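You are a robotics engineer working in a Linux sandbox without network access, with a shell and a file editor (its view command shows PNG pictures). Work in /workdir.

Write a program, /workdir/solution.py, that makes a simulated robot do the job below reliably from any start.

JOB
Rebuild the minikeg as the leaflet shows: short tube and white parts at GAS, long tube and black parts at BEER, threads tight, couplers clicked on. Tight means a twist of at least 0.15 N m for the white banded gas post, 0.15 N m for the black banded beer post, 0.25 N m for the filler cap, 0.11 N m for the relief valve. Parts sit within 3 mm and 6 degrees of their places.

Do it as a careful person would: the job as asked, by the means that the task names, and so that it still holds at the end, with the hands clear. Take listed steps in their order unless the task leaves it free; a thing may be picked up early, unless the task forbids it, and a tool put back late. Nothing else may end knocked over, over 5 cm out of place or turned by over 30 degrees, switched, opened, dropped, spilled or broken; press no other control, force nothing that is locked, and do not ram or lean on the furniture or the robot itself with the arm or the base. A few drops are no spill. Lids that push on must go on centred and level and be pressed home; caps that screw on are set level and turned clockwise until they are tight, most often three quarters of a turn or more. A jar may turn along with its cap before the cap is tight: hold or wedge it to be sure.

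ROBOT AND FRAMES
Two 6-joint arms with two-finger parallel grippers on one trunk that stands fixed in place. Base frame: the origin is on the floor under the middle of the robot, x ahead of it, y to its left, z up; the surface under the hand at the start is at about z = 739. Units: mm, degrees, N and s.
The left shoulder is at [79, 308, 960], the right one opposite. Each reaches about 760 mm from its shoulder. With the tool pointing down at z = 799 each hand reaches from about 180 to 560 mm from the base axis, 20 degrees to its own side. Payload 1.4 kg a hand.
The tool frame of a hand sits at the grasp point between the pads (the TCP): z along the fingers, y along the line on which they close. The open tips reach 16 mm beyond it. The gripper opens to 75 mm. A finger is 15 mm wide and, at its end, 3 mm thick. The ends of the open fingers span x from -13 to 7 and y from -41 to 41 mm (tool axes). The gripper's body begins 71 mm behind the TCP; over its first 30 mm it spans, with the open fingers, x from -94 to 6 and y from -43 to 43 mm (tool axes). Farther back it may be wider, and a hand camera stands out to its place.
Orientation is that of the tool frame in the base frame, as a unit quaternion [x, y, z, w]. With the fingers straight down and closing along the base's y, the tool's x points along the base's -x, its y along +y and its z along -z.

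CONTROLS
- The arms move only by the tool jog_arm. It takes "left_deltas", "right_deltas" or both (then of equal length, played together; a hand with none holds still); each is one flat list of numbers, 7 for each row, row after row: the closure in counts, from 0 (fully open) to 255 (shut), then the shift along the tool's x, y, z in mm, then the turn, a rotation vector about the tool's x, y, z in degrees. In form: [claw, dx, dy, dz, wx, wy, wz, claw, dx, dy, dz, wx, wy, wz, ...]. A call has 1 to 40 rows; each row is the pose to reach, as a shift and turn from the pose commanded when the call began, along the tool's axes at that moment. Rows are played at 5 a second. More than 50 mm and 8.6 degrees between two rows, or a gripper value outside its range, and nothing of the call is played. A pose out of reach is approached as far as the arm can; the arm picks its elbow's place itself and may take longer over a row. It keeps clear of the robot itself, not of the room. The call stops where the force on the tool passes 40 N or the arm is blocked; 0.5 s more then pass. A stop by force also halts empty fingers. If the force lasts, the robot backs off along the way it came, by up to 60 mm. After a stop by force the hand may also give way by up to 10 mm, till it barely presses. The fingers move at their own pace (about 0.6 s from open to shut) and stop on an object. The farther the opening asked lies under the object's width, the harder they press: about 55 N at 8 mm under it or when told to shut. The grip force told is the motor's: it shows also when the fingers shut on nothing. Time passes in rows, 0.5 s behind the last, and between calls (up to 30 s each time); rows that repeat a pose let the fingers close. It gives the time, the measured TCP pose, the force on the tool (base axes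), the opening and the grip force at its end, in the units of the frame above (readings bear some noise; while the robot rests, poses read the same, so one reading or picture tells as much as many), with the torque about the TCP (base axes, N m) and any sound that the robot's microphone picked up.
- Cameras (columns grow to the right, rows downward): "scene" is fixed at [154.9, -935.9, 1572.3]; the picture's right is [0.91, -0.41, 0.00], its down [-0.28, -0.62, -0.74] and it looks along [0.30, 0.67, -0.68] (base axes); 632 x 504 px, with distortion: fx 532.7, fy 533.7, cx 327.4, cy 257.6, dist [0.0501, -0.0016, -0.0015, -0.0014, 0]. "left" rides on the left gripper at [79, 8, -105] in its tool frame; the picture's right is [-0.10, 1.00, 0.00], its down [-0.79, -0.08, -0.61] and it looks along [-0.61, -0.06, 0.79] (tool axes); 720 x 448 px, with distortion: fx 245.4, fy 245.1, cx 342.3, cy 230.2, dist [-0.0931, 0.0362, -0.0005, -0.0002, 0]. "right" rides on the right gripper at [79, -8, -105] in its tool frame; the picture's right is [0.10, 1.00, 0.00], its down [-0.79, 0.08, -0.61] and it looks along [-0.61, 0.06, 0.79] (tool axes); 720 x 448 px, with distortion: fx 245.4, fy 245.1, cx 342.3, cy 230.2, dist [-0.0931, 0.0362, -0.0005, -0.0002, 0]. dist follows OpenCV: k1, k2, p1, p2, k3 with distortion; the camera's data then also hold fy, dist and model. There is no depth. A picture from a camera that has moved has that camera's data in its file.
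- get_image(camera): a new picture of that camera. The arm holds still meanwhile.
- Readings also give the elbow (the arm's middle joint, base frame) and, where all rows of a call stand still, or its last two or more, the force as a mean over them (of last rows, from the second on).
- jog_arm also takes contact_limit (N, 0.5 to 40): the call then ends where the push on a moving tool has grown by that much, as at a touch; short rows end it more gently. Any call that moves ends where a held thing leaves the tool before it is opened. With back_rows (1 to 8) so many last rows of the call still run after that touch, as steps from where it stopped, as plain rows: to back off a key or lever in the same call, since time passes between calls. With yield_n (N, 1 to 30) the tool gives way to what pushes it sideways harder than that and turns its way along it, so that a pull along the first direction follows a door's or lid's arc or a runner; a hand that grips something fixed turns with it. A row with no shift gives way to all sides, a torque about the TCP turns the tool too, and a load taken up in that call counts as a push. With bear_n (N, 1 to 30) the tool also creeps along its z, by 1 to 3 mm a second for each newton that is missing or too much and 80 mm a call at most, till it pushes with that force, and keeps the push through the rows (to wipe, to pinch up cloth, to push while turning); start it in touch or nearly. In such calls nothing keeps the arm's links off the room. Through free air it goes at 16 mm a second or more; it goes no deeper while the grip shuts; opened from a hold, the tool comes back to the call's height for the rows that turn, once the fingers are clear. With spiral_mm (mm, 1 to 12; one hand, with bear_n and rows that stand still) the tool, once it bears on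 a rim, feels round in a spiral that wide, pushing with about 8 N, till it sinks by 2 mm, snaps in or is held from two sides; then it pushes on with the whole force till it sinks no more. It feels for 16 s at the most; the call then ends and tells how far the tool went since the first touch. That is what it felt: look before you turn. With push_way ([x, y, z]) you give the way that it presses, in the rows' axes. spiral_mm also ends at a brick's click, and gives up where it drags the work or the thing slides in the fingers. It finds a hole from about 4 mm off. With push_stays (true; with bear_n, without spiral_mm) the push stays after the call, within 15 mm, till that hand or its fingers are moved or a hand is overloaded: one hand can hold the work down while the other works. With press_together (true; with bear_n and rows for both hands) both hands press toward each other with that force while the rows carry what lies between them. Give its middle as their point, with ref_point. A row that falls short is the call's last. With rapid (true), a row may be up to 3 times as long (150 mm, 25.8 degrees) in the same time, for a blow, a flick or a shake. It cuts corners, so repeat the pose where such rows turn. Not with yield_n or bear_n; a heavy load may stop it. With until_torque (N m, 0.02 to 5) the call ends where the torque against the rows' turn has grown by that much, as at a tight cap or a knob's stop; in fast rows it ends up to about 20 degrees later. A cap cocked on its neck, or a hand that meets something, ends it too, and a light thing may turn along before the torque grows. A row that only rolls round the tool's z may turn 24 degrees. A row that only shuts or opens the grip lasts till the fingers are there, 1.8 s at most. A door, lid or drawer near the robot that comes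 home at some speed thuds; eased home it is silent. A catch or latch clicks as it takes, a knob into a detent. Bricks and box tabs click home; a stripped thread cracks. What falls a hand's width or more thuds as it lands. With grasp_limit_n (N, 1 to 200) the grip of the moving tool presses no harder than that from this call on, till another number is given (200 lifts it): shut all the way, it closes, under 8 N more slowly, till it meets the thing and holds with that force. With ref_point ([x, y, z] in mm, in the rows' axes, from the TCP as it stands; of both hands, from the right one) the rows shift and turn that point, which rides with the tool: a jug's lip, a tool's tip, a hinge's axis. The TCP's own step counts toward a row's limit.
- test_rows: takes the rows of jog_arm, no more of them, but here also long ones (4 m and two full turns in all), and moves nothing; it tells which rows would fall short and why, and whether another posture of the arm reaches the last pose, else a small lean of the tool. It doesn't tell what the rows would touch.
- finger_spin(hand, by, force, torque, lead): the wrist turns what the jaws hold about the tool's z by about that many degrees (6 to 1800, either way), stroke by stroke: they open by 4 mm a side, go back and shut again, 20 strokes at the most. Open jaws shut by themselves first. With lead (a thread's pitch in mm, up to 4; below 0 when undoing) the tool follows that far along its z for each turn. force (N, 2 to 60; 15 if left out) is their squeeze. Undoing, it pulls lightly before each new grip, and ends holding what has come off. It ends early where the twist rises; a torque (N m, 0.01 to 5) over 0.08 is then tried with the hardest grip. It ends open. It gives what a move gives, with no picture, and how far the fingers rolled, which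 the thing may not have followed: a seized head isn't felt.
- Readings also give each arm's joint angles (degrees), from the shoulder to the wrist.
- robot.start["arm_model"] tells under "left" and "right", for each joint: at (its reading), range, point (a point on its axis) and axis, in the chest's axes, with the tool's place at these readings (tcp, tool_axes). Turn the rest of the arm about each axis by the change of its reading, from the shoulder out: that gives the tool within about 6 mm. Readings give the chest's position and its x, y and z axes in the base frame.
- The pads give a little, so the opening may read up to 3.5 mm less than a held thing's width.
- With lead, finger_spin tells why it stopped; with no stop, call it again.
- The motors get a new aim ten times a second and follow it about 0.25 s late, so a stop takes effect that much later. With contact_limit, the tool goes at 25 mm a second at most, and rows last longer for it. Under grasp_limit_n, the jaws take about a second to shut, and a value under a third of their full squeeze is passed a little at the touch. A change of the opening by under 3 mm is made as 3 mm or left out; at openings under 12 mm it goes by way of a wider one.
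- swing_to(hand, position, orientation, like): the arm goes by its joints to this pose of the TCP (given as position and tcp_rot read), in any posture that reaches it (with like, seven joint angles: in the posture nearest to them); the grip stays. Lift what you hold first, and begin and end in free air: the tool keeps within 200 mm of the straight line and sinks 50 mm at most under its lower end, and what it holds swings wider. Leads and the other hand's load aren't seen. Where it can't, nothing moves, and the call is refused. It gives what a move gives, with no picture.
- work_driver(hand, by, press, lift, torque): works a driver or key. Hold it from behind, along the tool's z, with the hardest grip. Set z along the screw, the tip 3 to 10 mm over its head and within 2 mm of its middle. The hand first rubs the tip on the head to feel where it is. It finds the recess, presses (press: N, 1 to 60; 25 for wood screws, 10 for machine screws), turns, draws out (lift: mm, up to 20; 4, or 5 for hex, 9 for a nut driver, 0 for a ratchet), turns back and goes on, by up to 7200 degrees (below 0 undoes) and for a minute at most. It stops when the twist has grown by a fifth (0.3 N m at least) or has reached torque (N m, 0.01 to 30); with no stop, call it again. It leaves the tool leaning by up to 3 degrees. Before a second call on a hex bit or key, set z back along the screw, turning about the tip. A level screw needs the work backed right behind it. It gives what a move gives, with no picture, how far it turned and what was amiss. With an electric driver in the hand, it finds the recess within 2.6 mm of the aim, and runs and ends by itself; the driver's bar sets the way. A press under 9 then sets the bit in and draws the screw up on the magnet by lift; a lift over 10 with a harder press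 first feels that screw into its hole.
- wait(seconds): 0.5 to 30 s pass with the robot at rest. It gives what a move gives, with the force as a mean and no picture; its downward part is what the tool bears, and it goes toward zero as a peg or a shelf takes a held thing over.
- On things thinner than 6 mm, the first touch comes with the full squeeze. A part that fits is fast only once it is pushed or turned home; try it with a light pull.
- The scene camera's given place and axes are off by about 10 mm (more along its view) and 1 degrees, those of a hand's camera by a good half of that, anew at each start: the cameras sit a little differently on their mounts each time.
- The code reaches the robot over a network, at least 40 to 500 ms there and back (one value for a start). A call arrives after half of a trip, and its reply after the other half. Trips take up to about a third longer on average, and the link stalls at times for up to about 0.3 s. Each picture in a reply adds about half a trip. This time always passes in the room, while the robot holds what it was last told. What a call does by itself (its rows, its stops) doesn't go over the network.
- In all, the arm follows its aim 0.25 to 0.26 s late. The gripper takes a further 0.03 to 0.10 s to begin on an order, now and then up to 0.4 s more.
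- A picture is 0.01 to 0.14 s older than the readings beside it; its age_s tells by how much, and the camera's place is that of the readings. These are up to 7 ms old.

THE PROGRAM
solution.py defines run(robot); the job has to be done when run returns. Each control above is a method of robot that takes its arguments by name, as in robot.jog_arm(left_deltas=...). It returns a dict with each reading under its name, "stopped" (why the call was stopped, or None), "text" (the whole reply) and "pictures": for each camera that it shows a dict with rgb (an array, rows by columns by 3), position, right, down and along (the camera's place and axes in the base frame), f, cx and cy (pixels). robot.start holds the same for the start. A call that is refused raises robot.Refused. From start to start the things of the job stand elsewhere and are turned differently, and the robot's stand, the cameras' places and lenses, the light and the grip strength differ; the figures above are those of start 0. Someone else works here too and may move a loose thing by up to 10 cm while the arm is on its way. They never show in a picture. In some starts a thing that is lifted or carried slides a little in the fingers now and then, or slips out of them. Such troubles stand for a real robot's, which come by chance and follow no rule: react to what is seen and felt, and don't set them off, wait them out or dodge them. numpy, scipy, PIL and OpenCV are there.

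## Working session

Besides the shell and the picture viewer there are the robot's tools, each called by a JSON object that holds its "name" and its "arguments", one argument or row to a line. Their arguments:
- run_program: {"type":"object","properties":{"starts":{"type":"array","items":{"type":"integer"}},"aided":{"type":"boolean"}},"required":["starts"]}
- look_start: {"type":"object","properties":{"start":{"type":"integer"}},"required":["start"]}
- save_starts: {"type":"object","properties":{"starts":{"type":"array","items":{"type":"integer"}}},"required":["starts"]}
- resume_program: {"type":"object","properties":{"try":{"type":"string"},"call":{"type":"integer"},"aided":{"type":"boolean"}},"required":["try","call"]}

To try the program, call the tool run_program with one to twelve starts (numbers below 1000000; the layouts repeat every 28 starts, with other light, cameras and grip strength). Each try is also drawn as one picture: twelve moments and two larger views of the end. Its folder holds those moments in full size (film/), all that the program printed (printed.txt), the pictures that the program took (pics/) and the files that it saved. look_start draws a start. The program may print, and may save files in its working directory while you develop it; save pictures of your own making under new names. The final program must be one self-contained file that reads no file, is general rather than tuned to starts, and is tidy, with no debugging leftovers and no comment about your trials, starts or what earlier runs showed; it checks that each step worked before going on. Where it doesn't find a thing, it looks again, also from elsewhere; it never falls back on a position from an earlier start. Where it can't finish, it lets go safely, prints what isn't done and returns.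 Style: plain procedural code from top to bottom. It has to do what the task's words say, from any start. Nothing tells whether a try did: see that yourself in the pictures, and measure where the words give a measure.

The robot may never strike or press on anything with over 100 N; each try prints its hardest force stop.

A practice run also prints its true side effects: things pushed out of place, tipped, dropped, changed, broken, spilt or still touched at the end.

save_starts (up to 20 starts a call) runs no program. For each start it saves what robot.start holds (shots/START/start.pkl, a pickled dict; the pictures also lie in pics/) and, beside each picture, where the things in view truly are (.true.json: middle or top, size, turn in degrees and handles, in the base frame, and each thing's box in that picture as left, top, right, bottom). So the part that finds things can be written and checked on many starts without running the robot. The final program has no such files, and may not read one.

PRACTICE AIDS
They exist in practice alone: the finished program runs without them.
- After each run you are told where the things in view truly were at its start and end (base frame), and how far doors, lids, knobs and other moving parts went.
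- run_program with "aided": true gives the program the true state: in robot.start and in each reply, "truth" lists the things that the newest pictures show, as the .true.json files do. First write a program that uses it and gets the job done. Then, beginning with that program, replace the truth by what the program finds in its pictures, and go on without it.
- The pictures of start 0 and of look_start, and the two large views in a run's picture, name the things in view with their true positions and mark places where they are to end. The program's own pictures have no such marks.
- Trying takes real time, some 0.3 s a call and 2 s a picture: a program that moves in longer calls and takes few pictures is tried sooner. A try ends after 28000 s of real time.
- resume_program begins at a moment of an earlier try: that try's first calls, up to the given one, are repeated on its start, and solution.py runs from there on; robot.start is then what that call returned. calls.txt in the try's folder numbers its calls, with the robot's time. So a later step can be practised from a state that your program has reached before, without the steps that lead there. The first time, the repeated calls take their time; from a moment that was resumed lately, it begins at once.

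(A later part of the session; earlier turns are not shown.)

View /workdir/tmp/a.png

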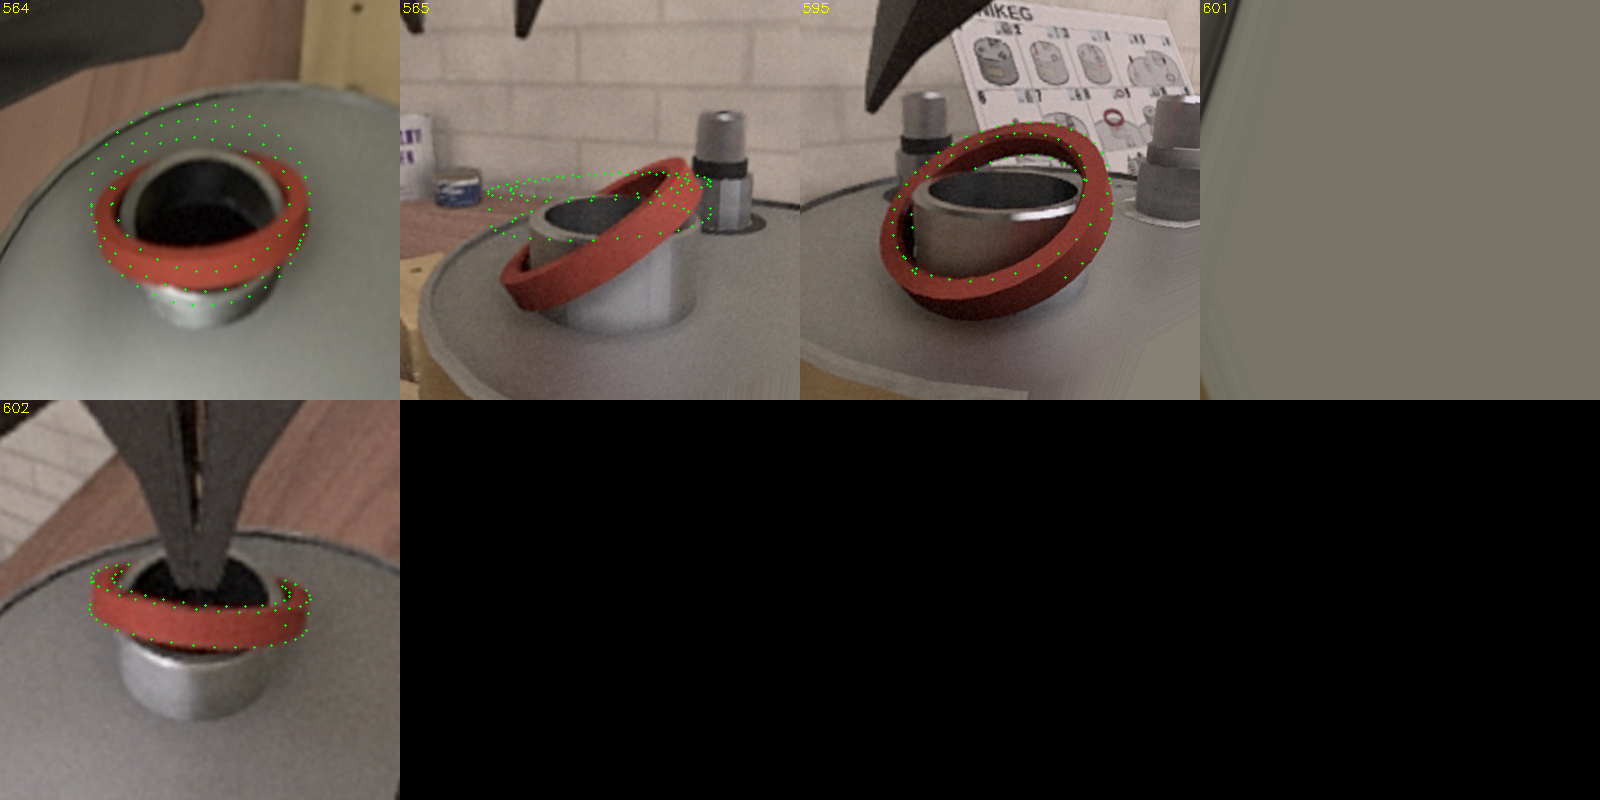

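```bash
cd /workdir; ls src dev; wc -l src/*.py; cat dev/mk.sh; cat dev/m10.py; cat dev/m9.py; cat dev/harness.py
```

```text
dev:
ba.py
c1.py
c2.py
c3.py
c4.py
cl.py
d1.py
d10.py
d11.py
d12.py
d2.py
d3.py
d4.py
d5.py
d6.py
d7.py
d8.py
d9.py
e1.py
e10.py
e2.py
e3.py
e4.py
e5.py
e6.py
e7.py
e8.py
e9.py
ed.py
f1.py
f2.py
fitk.py
fr.py
h0.py
h1.py
h2.py
h3.py
h4.py
h5.py
h6.py
harness.py
in1.py
k1.py
k2.py
kk.py
km.py
ld.py
lib0.py
lw.py
m1.py
m10.py
m2.py
m20.py
m3.py
m4.py
m5.py
m6.py
m7.py
m8.py
m9.py
mk.sh
mont.py
n.sh
n1.py
off.py
p1.py
p2.py
p3.py
p4.py
p5.py
plot.py
q.py
q1.py
q10.py
q11.py
q12.py
q13.py
q14.py
q2.py
q20.py
q3.py
q4.py
q5.py
q6.py
q7.py
q8.py
q9.py
r1.py
r2.py
rm1.py
s1.py
s2.py
s3.py
st.py
sv.py
t.sh
t1.py
v1.py
v2.py
v3.py
v4.py
v5.py
v6.py
vf.py
w1.py
w2.py
ws.py
z1.py

src:
10_geometry.py
20_hand.py
30_edges.py
35_parts.py
40_keg.py
50_motion.py
60_survey.py
65_find.py
68_close.py
70_pick.py
80_place.py
90_job.py
   154 src/10_geometry.py
   123 src/20_hand.py
   146 src/30_edges.py
   119 src/35_parts.py
   138 src/40_keg.py
   332 src/50_motion.py
   154 src/60_survey.py
   343 src/65_find.py
    72 src/68_close.py
   383 src/70_pick.py
   341 src/80_place.py
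   130 src/90_job.py
  2435 total
#!/bin/bash
# usage: mk.sh main.py
cd /workdir; cat src/*.py dev/harness.py $1 > solution.py; python3 -m py_compile solution.py && wc -l solution.py
def resume(robot,run,ck,n):
    restore('/workdir/runs/%s/ck_%s.pkl'%(run,ck),robot); LOG['n']=n
    for h in HANDS: arms[h].update(q=None,held=None)
    take_readings(robot.start)
    for h in HANDS: lose_aim(h); arms[h]['claw']=255*(1-min(gap(h),75)/75)
CASES=[('057_start248','in ring',563,6,7),('057_start228','end',605,5,6),('057_start206','gas post',438,5,6),('057_start229','beer poppet',246,4,5)]
def main(robot):
    for run,ck,n,a,b in CASES:
        r=[c['r'] for c in pickle.load(open('/workdir/runs/%s/log.pkl'%run,'rb'))['calls'] if c['n']<=n and 'clock' in c['r']][-1]
        if all(norm(np.array(r[h+'_position'])-robot.start[h+'_position'])<2 for h in HANDS): break
    resume(robot,run,ck,n); note(run)
    if '229' in run: take_off_map('gas post')
    name=NAMES[a]
    with_retries(5, lambda attempt: set_in_place(name, NAMES[a:])); clear_hands()
def main(robot): job(robot)

# ================= dev harness
import pickle, time, os, traceback, copy
np.set_printoptions(precision=2, suppress=True, linewidth=170)
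LOG = dict(views=[], calls=[], notes=[], n=0)
class Proxy:
    def __init__(s, robot): s.r = robot; s.start = robot.start; s.Refused = robot.Refused
    def __getattr__(s, name):
        def f(**kw):
            LOG['n'] += 1
            r = getattr(s.r, name)(**kw)
            if r.get('truth'): LOG['truth'] = r['truth']
            LOG['calls'].append(dict(n=LOG['n'], name=name, kw={k: (v if 'deltas' not in k else len(v) // 7) for k, v in kw.items()}, r={k: v for k, v in r.items() if k != 'pictures'}, aim={h: arms[h]['aim'] for h in HANDS}))
            return r
        return f
_look = look
def look(name):
    v = _look(name)
    v['n'] = LOG['n']; v['truth'] = LOG.get('truth')
    LOG['views'].append(dict({k: x for k, x in v.items() if k not in ('rgb', 'hulls')}, errors=copy.deepcopy(errors), keg=copy.deepcopy(keg), held={h: copy.deepcopy(arms[h]['held']) for h in HANDS}))
    return v
def note(*a):
    t = '%4d %6.1f ' % (LOG['n'], robot_link['readings']['clock']) + ' '.join(('%.2f' % x) if isinstance(x, float) else str(x) for x in a)
    open('notes.txt', 'a').write(t + '\n')
STATE = ('errors', 'keg', 'sightings', 'arms', 'obstacles', 'parts', 'progress', 'first_views', 'tints', 'room')
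def checkpoint(tag):
    st = {k: globals()[k] for k in STATE if k in globals()}
    st['first_views'] = {k: dict(v, rgb=np.zeros(v['rgb'].shape[:2] + (0,))) for k, v in first_views.items()}
    pickle.dump((LOG['n'], st), open('ck_%s.pkl' % tag, 'wb')); note('CHECKPOINT', tag)
    pickle.dump(LOG, open('log.pkl', 'wb'))
def restore(path, robot=None):
    n, st = pickle.load(open(path, 'rb'))
    for k, v in st.items():
        g = globals()[k]; g.clear(); (g.update if isinstance(g, dict) else g.extend)(v)
    LOG['n'] = n
    if robot is not None:
        robot_link['robot'] = robot
        robot_link['readings'] = [c['r'] for c in pickle.load(open(os.path.dirname(path) + '/log.pkl', 'rb'))['calls'] if c['n'] <= n and 'clock' in c['r']][-1]
job=run
def run(robot):
    t0 = time.process_time(); t1 = time.time()
    try:
        main(Proxy(robot))
    except Exception:
        print(traceback.format_exc()[-1500:])
    checkpoint('end')
    import resource; print('cpu %.0f real %.0f calls %d MB %d' % (time.process_time() - t0, time.time() - t1, LOG['n'], resource.getrusage(0).ru_maxrss/1024))
KIND={'short gas tube':'short tube','long beer tube':'long tube','poppet valve':'poppet','white banded gas post':'gas post','black banded beer post':'beer post','sealing ring':'ring','filler cap':'cap','relief valve':'valve','gas coupler':'gas coupler','beer coupler':'beer coupler'}
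def truth_frame(th):
    k=[t for t in th if t['name']=='minikeg'][0]
    return inverse(pose(rz(k['yaw']),np.array(k['centre'])+[0,0,LID_HEIGHT-75]))
def map_from_truth(views):
    th={}
    for c in LOG['calls']:
        for t in c['r'].get('truth') or []: th[t['name'],tuple(np.round(np.array(t['centre'])/8)) if 'poppet' in t['name'] else 0]=t
    th=list(th.values()); F=keg['pose']@truth_frame(th)
    for t in th:
        if t['name'] in KIND:
            k=KIND[t['name']]; mk=lambda yaw: F@pose(rz(yaw)@ry(t['tilt']),t['centre'])@shift(-Z*length_of(k)/2)
            T=mk(t['yaw'])
            if t['tilt']>45 and k in ('valve','poppet','short tube'):
                vs=sorted(views,key=lambda v:-coverage(v,middle_of(k,T)+corners((-20,20),(-20,20),[0])).min())[:4]
                T=max([fit_part(vs,k,mk(y),[1.5,1.5,1,1,1,6],(4,2)) for y in range(0,360,15)],key=lambda f:f['match'])['pose']
            put_down_on_map(k+('2' if k in parts else ''),k,T)
        elif t['name']!='minikeg': obstacles[t['name']]=(F@pose(rz(t['yaw']),t['centre']),np.array(t['size'])/2)
    del obstacles['unseen'],obstacles['beyond']
    obstacles['bench']=(shift((500,0,bench_z()-100)),(900,1500,100))
def tell(*kinds):
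    th=LOG.get('truth')
    if not th: return
    if not [t for t in th if t['name']=='minikeg']: return note('no keg in truth')
    F=truth_frame(th)
    for t in th:
        if KIND.get(t['name']) in kinds and norm(apply(F,t['centre'])[:2])<85: note('TRUTH',t['name'],apply(F,t['centre'])-Z*length_of(KIND[t['name']])/2,'tilt',t['tilt'],'yaw',t['yaw'])
        if t['name']=='minikeg' and 'keg' in kinds: note('TRUTH keg',t['centre'],t['yaw'])
def sounds(r): return [l for l in r['text'].split('\n') if not l.startswith(('left','right','chest','clock','stopped'))]
def peek(hand,*kind): look(hand); tell(*kind)
def where(hand,place,tag=''):
    P=inverse(on_keg(place,0))@tool(hand)@arms[hand]['held']['grip']; r=robot_link['readings']
    note(tag,'tip',P[:3,3],'axis',np.degrees(P[:2,2]),'F',r[hand+'_force'],'w',gap(hand),r['stopped'],sounds(r))
_search_part=search_part
def search_part(views,kind,T,spread,pivot=None):
    f=_search_part(views,kind,T,spread,pivot)
    LOG.setdefault('fits',[]).append(dict(n=LOG['n'],views=[(v['n'],v['camera']) for v in views],kind=kind,start=T,spread=spread,pivot=pivot,fit=dict(pose=f[0],match=f[1])))
    return f
def versus(kind,P):
    th=LOG.get('truth')
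    if not th or not [t for t in th if t['name']=='minikeg']: return
    F=truth_frame(th); P=inverse(keg['pose'])@P; m=middle_of(kind,P)
    ts=[t for t in th if KIND.get(t['name'])==kind]
    if ts:
        t=min(ts,key=lambda t:norm(apply(F,t['centre'])-m)); note('  versus',kind,'end',P[:3,3],'tilt %.0f/%d'%(angle(P[:3,2],Z),t['tilt']),'err',m-apply(F,t['centre']))
NAMES=['short tube','long tube','gas poppet','beer poppet','gas post','beer post','ring','cap','valve','gas coupler','beer coupler']
def check_map():
    if 'truth' not in LOG: return
    th={}
    for c in LOG['calls']:
        for t in c['r'].get('truth') or []: th[t['name'],tuple(np.round(np.array(t['centre'])/8)) if 'poppet' in t['name'] else 0]=t
    th=list(th.values()); F=keg['pose']@truth_frame(th)
    o=['%s %.0f'%(n[:7],min(norm(apply(F,t['centre'])-middle_of(p['kind'],p['pose'])) for t in th if KIND.get(t['name'])==p['kind'])) for n,p in parts.items()]
    note('MAP',*o)
```

```bash
cd /workdir; cat src/80_place.py
```

```text
# ---------------------------------------------------------------- lining up over the keg

def on_keg(place, height):
    return keg["pose"] @ shift(place + Z * height)


def held_pose(hand):
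    return tool(hand) @ arms[hand]["held"]["grip"]


def cylinders_of(kind, T):
    rows = PROFILES[kind]
    return [(T, max(a[1], b[1]), a[0], b[0]) for a, b in zip(rows, rows[1:]) if b[0] > a[0]]


def anchored(view, screens=()):
    """The view with its hand put where the keg in the picture says it is, if the keg shows well there."""
    fit = fit_keg(view, keg["pose"], [1.5, 1.5, 1.5, 0.3, 0.3, 0.5], (6, 2, 1.5), screens)
    if fit["match"] < 0.6:
        fit = max(fit, fit_keg(view, keg["pose"], [3, 3, 3, 0.5, 0.5, 1], (16, 6, 2, 1.5), screens), key=lambda fit: fit["match"])
    note("  anchor", view["name"], fit["match"], fit["points"], to_step(inverse(keg["pose"]) @ fit["pose"]))
    good, step = fit["match"] > 0.5 and fit["points"] > 50, to_step(inverse(keg["pose"]) @ fit["pose"])
    keg["doubted"] |= bool(fit["points"] > 110 and (fit["match"] < 0.42 or norm(step[:2]) > 5 or abs(step[5]) > 2))
    camera = keg["pose"] @ inverse(fit["pose"]) @ view["camera"] if good else view["camera"]
    return dict(view, anchored=good, camera=camera, tool=camera @ inverse(mount(view["name"])))


def look_with_both(screens):
    views = [anchored(look(hand), screens) for hand in HANDS]
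    hulls = [hand_hulls(view["tool"], gap(view["name"]), 0.5) for view in views]
    return [dict(view, hulls=own[:-2] + other) for view, own, other in zip(views, hulls, hulls[::-1])]


def sharpness(view, rows, way):
    """How well the visible ones of these outline rows tell a shift along the way."""
    seen = visible(view, rows[:, :3])
    rows = rows[seen]
    uv = pixels(view, rows[:, :3])
    along, moved = unit(pixels(view, rows[:, :3] + rows[:, 3:6]) - uv), pixels(view, rows[:, :3] + way) - uv
    return 0.01 + np.tanh(np.abs(along[:, 0] * moved[:, 1] - along[:, 1] * moved[:, 0]) / 2).sum() * seen.mean()


def watch(hand, kind, T, depth, postures=()):
    """Takes the hand to where its camera best tells the place of a part over the keg along the direction depth.

    It stays clear of the postures that the other arm is going to take.
    """
    target = apply(T, Z * 8) if T[2, 3] > keg["pose"][2, 3] - 5 else apply(T, Z * length_of(kind))
    outline, marks = part_outline(kind), apply(T, SKINS[kind][np.isin(SKINS[kind][:, 7], list(HUES)), :3])

    def blur(q):
        view = imagined(hand, q)
        eye = view["camera"][:3, 3]
        rows = outline(apply(inverse(T), eye))
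        rows = rows[rows[:, 2] < 50 + target[2] - T[2, 3]]
        coloured = visible(view, marks).mean() if len(marks) else 0
        lid = moved_rows(keg["pose"], keg_outline(apply(inverse(keg["pose"]), eye))[::3])
        flat = max(0.0, 0.35 - unit(eye - target)[2])
        return (1 + 6 * flat) * (1 / sharpness(view, moved_rows(T, rows), depth) / (1 + 2 * coloured) + 0.5 / sharpness(view, lid, depth))
    things = [shape for q in postures if q is not None for shape in arm_shapes(OTHER[hand], q)]
    choices = viewpoints(hand, target, (90, 260), 120, (-10, 65), 16, 45, things)
    if len(choices) < 20:
        choices += viewpoints(hand, target, (200, 450), 120, (-25, 85), 16, 45, things)
    travel_to_any(hand, sorted(choices, key=blur))


def measure_held(hand):
    """Finds with both cameras how the part sits in the hand, where it may have slid or swung; tells whether it was made out."""
    held, T = arms[hand]["held"], tool(hand)
    kind = held["kind"]
    views = look_with_both(cylinders_of(kind, held_pose(hand)))
    seen_tool = views[HANDS.index(hand)]["tool"]
    guess, pivot = seen_tool @ held.get("seen grip", held["grip"]), seen_tool @ shift(held["pad"])
    found, score = likeliest(search_part(views, kind, guess, [2, 0.5, 2, 0.8, 3, 0.8], pivot) for _ in range(3))
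    if score < 4 * SEEN:
        swung = likeliest(search_part(views, kind, guess, [4, 1, 4, 1.5, 12, 1.5], pivot) for _ in range(3))
        found, score = swung if swung[1] > max(score, SEEN) + 2 * SEEN else (found, score)
    note("held fit", score, to_step(inverse(pivot) @ found @ inverse(guess) @ pivot))
    seen = score > SEEN and any(view["anchored"] for view in views)
    if seen:
        held.update({"grip": inverse(T) @ found, "seen grip": inverse(seen_tool) @ found})
    versus(kind, found)
    return seen


def holding_at(hand, goal):
    """The tool pose nearest to the present one that has the held part at the goal."""
    part = held_pose(hand)
    return pose(turn_onto(part[:3, 2], goal[:3, 2]) @ part[:3, :3], goal[:3, 3]) @ inverse(arms[hand]["held"]["grip"])


def line_up(hand, place, wary):
    """Brings the held part's lower end to just over the mouth that it has to enter; tells whether the cameras confirm that.

    When wary, it gives up at any sign that the keg has moved.
    """
    held = arms[hand]["held"]
    top, mouth, led = [HEIGHTS[held["kind"]][key] for key in ("top", "mouth", "led")]
    T = hold_for(hand, on_keg(place, mouth))
    park(OTHER[hand])
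    move_to(hand, shift(Z * (top - mouth + 30)) @ T)
    glide(hand, shift(Z * (top - mouth + 14)) @ T)
    depth = unit(((tool(hand) @ mount(hand))[:3, 3] - held_pose(hand)[:3, 3]) * [1, 1, 0.4])
    set_jaws(OTHER[hand], 75)
    watch(OTHER[hand], held["kind"], held_pose(hand), depth, [joints_for(hand, shift(Z * (led - mouth + up)) @ T, 0) for up in (0, RISE)])
    if not measure_held(hand) or wary and keg["doubted"]:
        return False
    for height in sorted({top, mouth}, reverse=True):
        goal = on_keg(place, height + 3)
        glide(hand, holding_at(hand, goal), 30)
        settle(hand, held["grip"][:3, 3], goal[:3, 3], 0.8)
    if not measure_held(hand):
        return False
    return settle(hand, held["grip"][:3, 3], goal[:3, 3], 0.4) < 2


def lower(hand, place, height, speed=15.0, square=False):
    """Leads the held part down to this height, setting it upright on the way if asked to; gives the miss."""
    goal = on_keg(place, height)
    glide(hand, holding_at(hand, goal) if square else shift(goal[:3, 3] - held_pose(hand)[:3, 3]) @ tool(hand), speed, free=False)
    where(hand, place, "lower %d" % height)
    return norm((held_pose(hand) - goal)[:3, 3])


def feel_round(hand, place, height):
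    """Leads the held part round in a spiral while it bears lightly on the rim."""
    T = holding_at(hand, on_keg(place, height))
    path = [joints_for(hand, shift(rz(1440 * share) @ X * 3 * np.sin(np.pi * share ** 3) ** 0.5) @ T, 0) for share in np.linspace(0, 0.999, 48)]
    follow(hand, [q for q in path if q is not None] or [arms[hand]["q"]], free=False)
    where(hand, place, "felt")


def entered(hand, place):
    seen, end = measure_held(hand), apply(inverse(on_keg(place, 0)), held_pose(hand)[:3, 3])
    heights = HEIGHTS[arms[hand]["held"]["kind"]]
    return seen and end[2] < heights["safe"] and norm(end[:2]) < (3.5 if end[2] < heights["mouth"] - 2.5 else 2)


def insert(hand, place):
    """Sets the held part into its place and lets go once the cameras show it to have entered."""
    kind = arms[hand]["held"]["kind"]
    heights = HEIGHTS[kind]
    entry = max(heights["led"], heights["mouth"] - 9.5)
    for attempt in range(5):
        relocate_keg()
        if line_up(hand, place, attempt < 1):
            led = heights["mouth"] - descent(kind, holding_at(hand, on_keg(place, heights["mouth"])))
            lower(hand, place, entry)
            inside = entered(hand, place)
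            if not inside:
                feel_round(hand, place, entry)
                inside = entered(hand, place)
            if inside and (held_pose(hand) - on_keg(place, max(led, heights["rest"])))[2, 3] > 2:
                inside = lower(hand, place, led, 30, square="tube" in kind) < 14
            if inside:
                return let_go(hand)
        glide(hand, shift(Z * (on_keg(place, heights["top"] + 20) - held_pose(hand))[2, 3]) @ tool(hand), 30)
    keg["doubted"] = True
    raise Trouble("the %s doesn't go into its place" % kind)


def inspect(kind, place, heights, looks=4):
    """The pose of a part that sits on the keg at about one of these heights, most likely the first, or None if no look shows it there."""
    for attempt in range(looks):
        if attempt:
            relocate_keg()
            park(HANDS[attempt % 2])
            watch(OTHER[HANDS[attempt % 2]], kind, on_keg(place, heights[0]), Z)
        views = [view for view in look_with_both(cylinders_of(kind, on_keg(place, heights[0]))) if view["anchored"]]
        fits = [search_part(views, kind, on_keg(place, height), [0.6, 0.6, 1.5, 2, 2, 0]) for height in heights if views]
        if views and "tube" not in kind and (likeliest(fits)[1] < 8 * SEEN or angle(likeliest(fits)[0][:3, 2], Z) > 8):
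            mouth = HEIGHTS[kind]["mouth"]
            fits += [search_part(views, kind, on_keg(place, mouth - 6), [1.5, 1.5, 2, 12, 12, 0], on_keg(place, mouth)) for _ in range(4)]
        note("inspect", kind, *["%.0f/%.1f" % (f[1], f[0][2, 3] - keg["pose"][2, 3]) for f in fits])
        found, score = likeliest(fits[:1] + [(T, score - 2 * SEEN) for T, score in fits[1:]])
        if score > 4 * SEEN:
            versus(kind, found)
            return found
    return None


def lid_only(view):
    """The view with all beyond the lid painted in the lid's colour."""
    rim = pixels(view, apply(keg["pose"], circle(KEG_RADIUS)[:, :3]))
    inside = cv2.fillPoly(np.zeros(view["rgb"].shape[:2]), [np.int32(rim)], 1) > 0
    return dict(view, rgb=np.where(inside[..., None], view["rgb"], np.uint8(np.median(view["rgb"][inside], axis=0))))


def search_lid(views, kind):
    """The likeliest pose for a part that has fallen onto the lid, and its score."""
    centre, steps = keg["pose"][:3, 3], np.arange(-KEG_RADIUS, KEG_RADIUS, 2.0)
    moves = np.array([shift(offset) for offset in corners(steps, steps, [0]) if norm(offset) < KEG_RADIUS - 3])
    judged, guesses = [dict(edge_odds(view, centre, KEG_RADIUS + 25), cylinders=[], hulls=[]) for view in views], []
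    for tilt in STANCES[kind]:
        for yaw in range(0, 360, 10 if tilt % 180 else 360):
            T = shift(Z * LID_HEIGHT) @ resting(kind, centre, yaw, tilt)
            scores = sum(pose_scores(view, kind, T, moves @ T) for view in judged)
            free = (k for k in np.argsort(-scores)[:200] if has_room(kind, moves[k] @ T))
            guesses += [(moves[k] @ T, scores[k]) for k in itertools.islice(free, 1)]
    fits = [search_part(views, kind, T, [2, 2, 2, 0, 12, 6], pose(rz(heading(T[:3, 2])), middle_of(kind, T)))
            for T, _ in sorted(guesses, key=lambda guess: -guess[1])[:10]]
    return likeliest(fit for fit in fits if has_room(kind, fit[0]))


def find_on_lid(name):
    """Puts the part on the map if it lies on the keg."""
    views = []
    for hand in HANDS:
        park(OTHER[hand])
        views += [lid_only(anchored(view)) for view in views_from(hand, viewpoints(hand, keg["pose"][:3, 3], (170, 230), 3, (-25, 20)))]
    T, score = search_lid(views, kind_of(name))
    note("LID", name, len(views), score)
    if score > 2 * SEEN * len(views):
        put_down_on_map(name, kind_of(name), T)
        versus(kind_of(name), T)


# ---------------------------------------------------------------- making fast

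# Each thread has three turns; for this many degrees it is turned briskly, and slowly from there on.
FREE_TURN = 1040


def widest_stroke(kind, T):
    """The hand and the tool poses for the longest clockwise stroke on a part that stands at T."""
    best = (-np.inf, None, None)
    for hand, slant in itertools.product(HANDS, (10, 20, 30, 40, 50, 60)):
        things = surroundings(hand, other_arm=False)
        poses = [hold["tool"] for hold in grips_on(kind, T, slant)][::-1]
        joints = [joints_for(hand, place, 7) for place in poses]
        free = [q is not None and joints_for(hand, shift(Z * RISE) @ place) is not None and clearance(hand, q, things, GRIPS[kind][2] + 14) > 3
                for q, place in zip(joints, poses)]
        for usable, run in itertools.groupby(zip(free * 2, poses * 2), key=lambda entry: entry[0]):
            stroke = [place for _, place in run]
            worth = len(stroke) - slant / 5 - 12 / len(stroke)
            if usable and worth > best[0]:
                best = (worth, hand, stroke)
    if best[1] is None:
        raise Trouble("no room to turn the %s" % kind)
    return best[1:]


def reach_for(hand, T, width):
    park(OTHER[hand])
    set_jaws(hand, width + SLACK)
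    move_to(hand, shift(Z * RISE) @ T)
    glide(hand, T)


def straighten(kind, place, lean):
    """Squares a part that leans this way in its place by closing the jaws on it, and pushes it down lightly."""
    hand, stroke = widest_stroke(kind, on_keg(place, HEIGHTS[kind]["rest"] + 4))
    T, width = max(stroke, key=lambda T: abs(T[:3, 1] @ lean)), GRIPS[kind][2]
    reach_for(hand, T, width + 24)
    settle(hand, np.zeros(3), T[:3, 3], 0.8, 4)
    set_jaws(hand, 0, grasp_limit_n=20)
    glide(hand, shift(-Z * 7) @ T, 8, free=False)
    note("straightened", gap(hand), (tool(hand) - T)[:3, 3], robot_link["readings"][hand + "_force"])
    relax(hand)
    set_jaws(hand, width + SLACK)
    back_off(hand)


def level_ring(lean):
    """Presses with the shut fingertips on the high side of a ring that hangs on the neck, leaning this way."""
    spot = on_keg(NECK, NECK_HEIGHT)[:3, 3] - 28 * unit(lean * [1, 1, 0])
    hand, stroke = widest_stroke("valve", shift(spot))
    T = max(stroke, key=lambda T: abs(T[:2, 0] @ lean[:2]))
    T = shift(spot - apply(T, (-3, 0, 16))) @ T
    reach_for(hand, shift(Z * 14) @ T, -SLACK)
    glide(hand, shift(-Z * 7) @ T, 10, free=False)
    back_off(hand)


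def screw_down(kind, T, twist, turned):
    """Turns the part on from this many degrees till it resists with well over this twist; tells whether it came to that.

    In its first strokes a post is also worked up and down, since it may stand on its poppet.
    """
    hand, stroke = widest_stroke(kind, T)
    height, _, width, _ = GRIPS[kind]
    spot, span = apply(T, Z * height), 15 * (len(stroke) - 1)

    def path(first, last, step, dip=0.0):
        shares = eased(abs(last - first) / step)
        lifts = dip * np.interp(shares, [0, 0.1, 0.3, 0.4, 0.55, 0.75, 0.9, 1], [0, 0.25, -1, -1, 0.25, -1, -1, -0.4])
        return [joints_for(hand, shift(Z * lift) @ turned_about(spot, -first - (last - first) * share, stroke[0]), 0) for share, lift in zip(shares, lifts)]
    note("stroke", hand, len(stroke), angle(stroke[0][:3, 2], -Z))
    reach_for(hand, stroke[0], width)
    resisted, tight = False, False
    for _ in range(8 + 2500 // max(span, 15)):
        settle(hand, apply(inverse(stroke[0]), spot), spot, 1.0, 2)
        set_jaws(hand, 0, grasp_limit_n=200)
        if abs(gap(hand) - width) > 4:
            raise Trouble("the fingers miss the %s" % kind)
        done = 0
        while (resisted or turned > FREE_TURN + 30) and done < 30 and not tight:
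            reply = follow(hand, path(done, done + 5, 12), free=False)
            done, tight = done + 5, reply[hand + "_torque"][2] > 1.4 * twist + 0.11
            note("  test", done, reply[hand + "_torque"], reply[hand + "_force"], arms[hand]["aim"][5] - arms[hand]["q"][5], sounds(reply))
        if not tight:
            free = np.clip(FREE_TURN - turned, done, span)
            dip = 8.0 if "post" in kind and turned + span < FREE_TURN - 360 else 0.0
            rows = path(done, free, 8, dip) * bool(free > done) + path(free, span, 3) * bool(free < span)
            reply = follow(hand, rows, free=False, until_torque=twist + 0.05)
            resisted = bool(reply["stopped"])
        done = (heading(stroke[0][:3, 1]) - heading(tool(hand)[:3, 1]) + 20) % 360 - 20
        turned += done
        note("turned", turned, gap(hand), reply[hand + "_force"], reply[hand + "_torque"], resisted, sounds(reply))
        set_jaws(hand, width + SLACK)
        peek(hand, kind)
        if tight:
            break
        follow(hand, path(done, 0, 20), rapid=True)
    back_off(hand)
    return tight


def press_home(kind, T, by_spout):
    """Grips the coupler by its body or its spout and presses ever harder till it snaps on; tells whether it did."""
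    hand, stroke = widest_stroke(kind, T)
    place = shift(Z * 24 * by_spout) @ stroke[len(stroke) // 2]
    reach_for(hand, place, GRIPS[kind][2])
    settle(hand, np.zeros(3), place[:3, 3], 0.8, 4)
    set_jaws(hand, 0, grasp_limit_n=200)
    start, (_, points, axes) = tool(hand), chain(hand, true_joints(hand, arms[hand]["q"], errors[hand]))
    lead_per_newton = np.cross(axes, T[:3, 3] - points) @ -Z / 1000 / STIFFNESS
    aims, snapped = [arms[hand]["aim"]], False
    for push in range(4, 44, 4):
        aims.append(np.clip(aims[0] + push * lead_per_newton, JOINT_MIN + 1, JOINT_MAX - 1))
        reply = send(hand, aims[-1:] * 2)
        snapped = "snap" in str(reply.get("heard"))
        note("  press", push, tool(hand)[:3, 3] - start[:3, 3], reply[hand + "_force"], sounds(reply))
        if snapped or reply["stopped"] or reply[hand + "_force"][2] > 33 or norm((tool(hand) - start)[:3, 3]) > 12:
            break
    if not reply["stopped"]:
        send(hand, aims[::-1] + aims[:1])
    set_jaws(hand, GRIPS[kind][2] + SLACK)
    back_off(hand)
    return snapped
```

```bash
cd /workdir; cat src/90_job.py; cat src/35_parts.py
```

```text
# ---------------------------------------------------------------- the job

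# The parts in the leaflet's order, each with its place on the lid.
PLACES = {"short tube": GAS, "long tube": BEER, "gas poppet": GAS, "beer poppet": BEER, "gas post": GAS, "beer post": BEER,
          "ring": NECK, "cap": NECK, "valve": NECK, "gas coupler": GAS, "beer coupler": BEER}
# The twist in N m at which each thread is tight.
TWISTS = {"gas post": 0.15, "beer post": 0.15, "cap": 0.25, "valve": 0.11}


def clear_hands():
    """Gets both hands empty and out of the way."""
    for hand in HANDS:
        arms[hand]["held"] = dict(arms[hand]["held"], width=gap(hand)) if arms[hand]["held"] and gap(hand) > 2.5 else None
        relax(hand)
    for hand in sorted(HANDS, key=lambda hand: arms[hand]["held"] is not None):
        if not arms[hand]["held"]:
            set_jaws(hand, gap(hand) + SLACK)
        if clearance(hand, arms[hand]["q"], surroundings(hand), gap(hand)) < 20:
            back_off(hand)
        if arms[hand]["held"]:
            put_away(hand)
        park(hand)


def locate(name, remaining):
    """Sees to it that the part is on the map; for a poppet, it first lays aside what it may be inside of."""
    relocate_keg()
    if name not in parts:
        find_on_lid(name)
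    if name not in parts:
        survey(remaining, [])
    for cover in (name.replace("poppet", "post"), "ring") if "poppet" in name else ():
        if cover in (neighbours(name, 8) if name in parts else parts):
            move_aside(cover)
            survey(remaining, [])
    if name not in parts:
        raise Trouble("the %s isn't to be seen" % name)


def is_in_place(name, looks=4):
    """Whether the cameras show the part in its place; one that leans there is straightened first."""
    kind, place = kind_of(name), PLACES[name]
    rest, mouth = HEIGHTS[kind]["rest"], HEIGHTS[kind]["mouth"]
    T = inspect(kind, place, [rest, mouth], looks)
    for _ in range(0 if "tube" in kind or kind == "poppet" else 3):
        if T is not None and angle(T[:3, 2], Z) > 10:
            if kind == "ring":
                level_ring(T[:3, 2])
            else:
                straighten(kind, place, T[:3, 2])
            T = inspect(kind, place, [rest, mouth])
    if T is not None and T[2, 3] > on_keg(place, mouth - 2.5)[2, 3]:
        put_down_on_map(name, kind, T)
        raise Trouble("the %s sits too high" % name)
    return T is not None


def set_in_place(name, remaining):
    """Brings a loose part from wherever it is to its place on the keg; a post only once its poppet is seen to be there."""
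    kind, place, poppet = kind_of(name), PLACES[name], name.replace("post", "poppet")
    sunk = "tube" in kind
    if name not in parts and not sunk and is_in_place(name):
        return
    locate(name, remaining)
    if "post" in kind and norm((parts[name]["pose"] - on_keg(place, 0))[:2, 3]) > 15:
        set_in_place(poppet, [poppet] + remaining)
        locate(name, remaining)
    insert(fetch(name, on_keg(place, HEIGHTS[kind]["mouth"])), place)
    if not is_in_place(name, 1 if sunk else 4) and not sunk:
        raise Trouble("the %s hasn't stayed in its place" % name)


def make_fast(name, attempt):
    """Screws or clicks on a part that rests in its place."""
    kind, place = kind_of(name), PLACES[name]
    rest, seat = HEIGHTS[kind]["rest"], HEIGHTS[kind]["seat"]
    keg["doubted"] |= attempt > 0
    relocate_keg()
    if kind in TWISTS and not screw_down(kind, on_keg(place, rest), TWISTS[kind], FREE_TURN * attempt):
        raise Trouble("the %s doesn't get tight" % name)
    if "coupler" in kind and not press_home(kind, on_keg(place, rest), attempt % 2):
        raise Trouble("the %s doesn't click" % name)
    T = inspect(kind, place, [seat, rest]) if kind in TWISTS else None
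    if T is not None and T[2, 3] > on_keg(place, seat + 3)[2, 3]:
        raise Trouble("the %s isn't all the way down" % name)


def with_retries(count, action):
    for attempt in range(count):
        try:
            if attempt:
                clear_hands()
            return action(attempt)
        except Exception as trouble:
            note("TROUBLE", trouble, *[] if isinstance(trouble, Trouble) else [traceback.format_exc()])
            print("Setback:", trouble)
            if attempt == count - 1:
                raise


def rebuild(remaining):
    while remaining:
        name = remaining[0]
        with_retries(9, lambda attempt: set_in_place(name, remaining))
        checkpoint("in " + name)
        with_retries(3, lambda attempt: make_fast(name, attempt))
        keg["fitted"].append((kind_of(name), PLACES[name], HEIGHTS[kind_of(name)]["seat"]))
        remaining.pop(0)
        checkpoint(name)


def run(robot):
    remaining = list(PLACES)
    try:
        views = look_round(robot)
        with_retries(3, lambda attempt: survey(remaining, views))
        views.clear()
        checkpoint("survey")
        check_map()
        rebuild(remaining)
    except Exception as trouble:
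        note("GIVE UP", traceback.format_exc())
        print("Giving up:", trouble)
    try:
        clear_hands()
    except Trouble as trouble:
        print("The hands aren't parked:", trouble)
    print("Not done: " + ", ".join(remaining) if remaining else "The keg is rebuilt.")

# ---------------------------------------------------------------- the parts' shapes

BENCH, STEEL, WHITE, BLACK, RED, BLUE, BRASS = range(7)


def tube_profile(length):
    return [(0, 3, STEEL), (0, 3.8, STEEL), (length - 2, 3.8, STEEL), (length - 2, 7, STEEL), (length, 7, STEEL), (length, 3.2, BLACK)]


def post_profile(colour):
    return [(0, 10, STEEL), (0, 12.9, STEEL), (19, 12.9, STEEL), (19, 11, colour), (25, 11, STEEL), (25, 9, STEEL),
            (39.5, 9, STEEL), (41, 7.5, STEEL), (41, 3.5, BLACK)]


def coupler_profile(colour):
    return [(0, 10, colour), (0, 14.7, colour), (12, 14.7, colour), (12, 13, colour), (32, 13, colour), (39, 8.5, colour),
            (39, 5, STEEL), (43.5, 5, STEEL), (43.5, 3.7, STEEL), (59, 3.7, STEEL), (59, 0, STEEL)]


# Each part is turned round its z axis and mounted with z up. Rows: z, radius, and the material from there to the next row.
PROFILES = {kind: np.array(rows, float) for kind, rows in {
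    "short tube": tube_profile(52), "long tube": tube_profile(130),
    "poppet": [(0, 0, STEEL), (0.4, 2, STEEL), (6, 2, STEEL), (6, 5.5, STEEL), (8.2, 5.5, STEEL), (8.2, 4.8, STEEL), (20, 4.8, RED),
               (20.5, 5.5, RED), (22.3, 5.5, RED), (22.8, 3, STEEL), (25.5, 3, STEEL), (27, 2, STEEL)],
    "gas post": post_profile(WHITE), "beer post": post_profile(BLACK),
    "ring": [(0, 22, RED), (0, 27.1, RED), (8, 27.1, RED), (8, 22, RED), (0, 22, BENCH)],
    "cap": [(0, 22, STEEL), (0, 26.8, STEEL), (22, 26.8, STEEL), (26, 26, STEEL), (28, 24, STEEL), (28, 5, BLACK)],
    "valve": [(0, 0, BRASS), (0.5, 3.9, BRASS), (8, 3.9, BRASS), (8, 10.4, BRASS), (23, 10.4, BRASS), (23, 8.1, BLUE), (29.5, 8.1, BLUE), (32, 5.5, BLUE)],
    "gas coupler": coupler_profile(WHITE), "beer coupler": coupler_profile(BLACK)}.items()}
# The tilts at which each part can rest; the first is the one that it is put down in.
STANCES = {"short tube": (86.5, 0), "long tube": (88.5, 0), "poppet": (90, 0), "gas post": (90, 0), "beer post": (90, 0), "ring": (0,),
           "cap": (0, 92, 180), "valve": (90,), "gas coupler": (94, 0), "beer coupler": (94, 0)}
# Heights of a part's lower end over the lid: where it meets the top of what is fitted, where it meets the mouth that it enters,
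# where it is safe to let go, how far it is led down, where it comes to rest, and where it sits when it is fast.
HEIGHTS = {kind: dict(zip(("top", "mouth", "safe", "led", "rest", "seat"), row)) for kind, row in {
    "short tube": (15, 15, 11, -35, -35, -35), "long tube": (15, 15, 11, -113, -113, -113), "poppet": (17, 17, 13.5, 7.5, 9.5, 9.5),
    "gas post": (38, 15, 15.5, 4, 4.5, 0), "beer post": (38, 15, 15.5, 4, 4.5, 0), "ring": (23, 23, 22, 18, 0, 0), "cap": (23, 23, 20, 12, 14, 8.5),
    "valve": (36.5, 36.5, 34, 29.5, 31, 28), "gas coupler": (41, 41, 38, 25, 27, 26), "beer coupler": (41, 41, 38, 25, 27, 26)}.items()}


def kind_of(name):
    return "poppet" if "poppet" in name else name


def length_of(kind):
    return PROFILES[kind][:, 0].max()


def radius_of(kind):
    return PROFILES[kind][:, 1].max()


def middle_of(kind, T):
    return apply(T, Z * length_of(kind) / 2)


def bounds(kind, T):
    return T @ shift(Z * length_of(kind) / 2), (radius_of(kind), length_of(kind) / 2)


def skin(kind, spacing):
    """Rows of point, outward normal, area and material all over the part's surface."""
    rows, profile = [], PROFILES[kind]
    if kind != "ring":
        profile = np.vstack([(0, 0, BLACK), profile, profile[-1] * [1, 0, 1]])
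    for (z0, r0, material), (z1, r1, _) in zip(profile, profile[1:]):
        length = np.hypot(z1 - z0, r1 - r0)
        count = int(np.ceil(length / spacing))
        for share in (np.arange(count) + 0.5) / max(count, 1):
            r, out = r0 + share * (r1 - r0), circle(1, spacing=spacing / max(r0, r1))[:, :3]
            area = np.full(len(out), length / count * 2 * np.pi * r / len(out))
            rows.append(np.c_[out * r + Z * (z0 + share * (z1 - z0)), unit(out * (z1 - z0) + Z * (r0 - r1)), area, 0 * area + material])
    return np.vstack(rows)


SKINS = {kind: skin(kind, 1.5 + radius_of(kind) / 6) for kind in PROFILES}


def balls_of(kind, T):
    points = apply(T, skin(kind, 7)[:, :3])
    return np.c_[points, np.ones(len(points))]


def self_hidden(kind, points, eye):
    """Which of these points on the part its own body hides from the eye."""
    z, r, _ = PROFILES[kind].T
    way = eye - points + 1e-9
    share = np.c_[(z - points[:, 2:]) / way[:, 2:], -(points[:, :2] * way[:, :2]).sum(1) / (way[:, :2] ** 2).sum(1)]
    passing = norm(points[:, None, :2] + share[..., None] * way[:, None, :2])
    solid = np.c_[np.tile(r, (len(points), 1)), np.interp(points[:, 2] + share[:, -1] * way[:, 2], z[:z.argmax() + 1], r[:z.argmax() + 1], 0, 0)]
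    return ((share > 1e-6) & (passing < solid - 0.3) & (passing > (r[0] + 0.3 if kind == "ring" else -1))).any(1)


def part_outline(kind):
    """Gives the function that tells the part's outline as seen from an eye in its own frame."""
    z, r, _ = PROFILES[kind].T
    normals = unit(np.c_[np.diff(z), -np.diff(r)])
    spacing = 1.0 + radius_of(kind) / 20
    rims = [circle(radius, Z * height, 0, spacing) for height, radius in zip(z, r)]

    def outline(eye):
        def facing(points, k):
            way = eye - points
            return normals[k, 0] * (unit(points[:, :2]) * way[:, :2]).sum(1) + normals[k, 1] * way[:, 2] > 0

        rows = []
        for k, rim in enumerate(rims):
            sides = [facing(rim[:, :3], j) for j in (k - 1, k) if 0 <= j < len(normals)]
            if r[k] > 0:
                rows.append(rim[np.any(sides, axis=0)])
        for k, (out, up) in enumerate(normals):
            cosine = (r[k] - up * (eye[2] - z[k]) / max(out, 1e-6)) / (norm(eye[:2]) + 1e-6)
            for side in (-1, 1) if out > 0.1 and abs(cosine) < 1 else ():
                way = rz(heading(eye) + side * np.degrees(np.arccos(cosine)))[:, 0]
                rows.append(line(way * r[k] + Z * z[k], way * r[k + 1] + Z * z[k + 1], 0, spacing))
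        rows = np.vstack(rows)
        return rows[~self_hidden(kind, rows[:, :3], eye)]
    return outline
```

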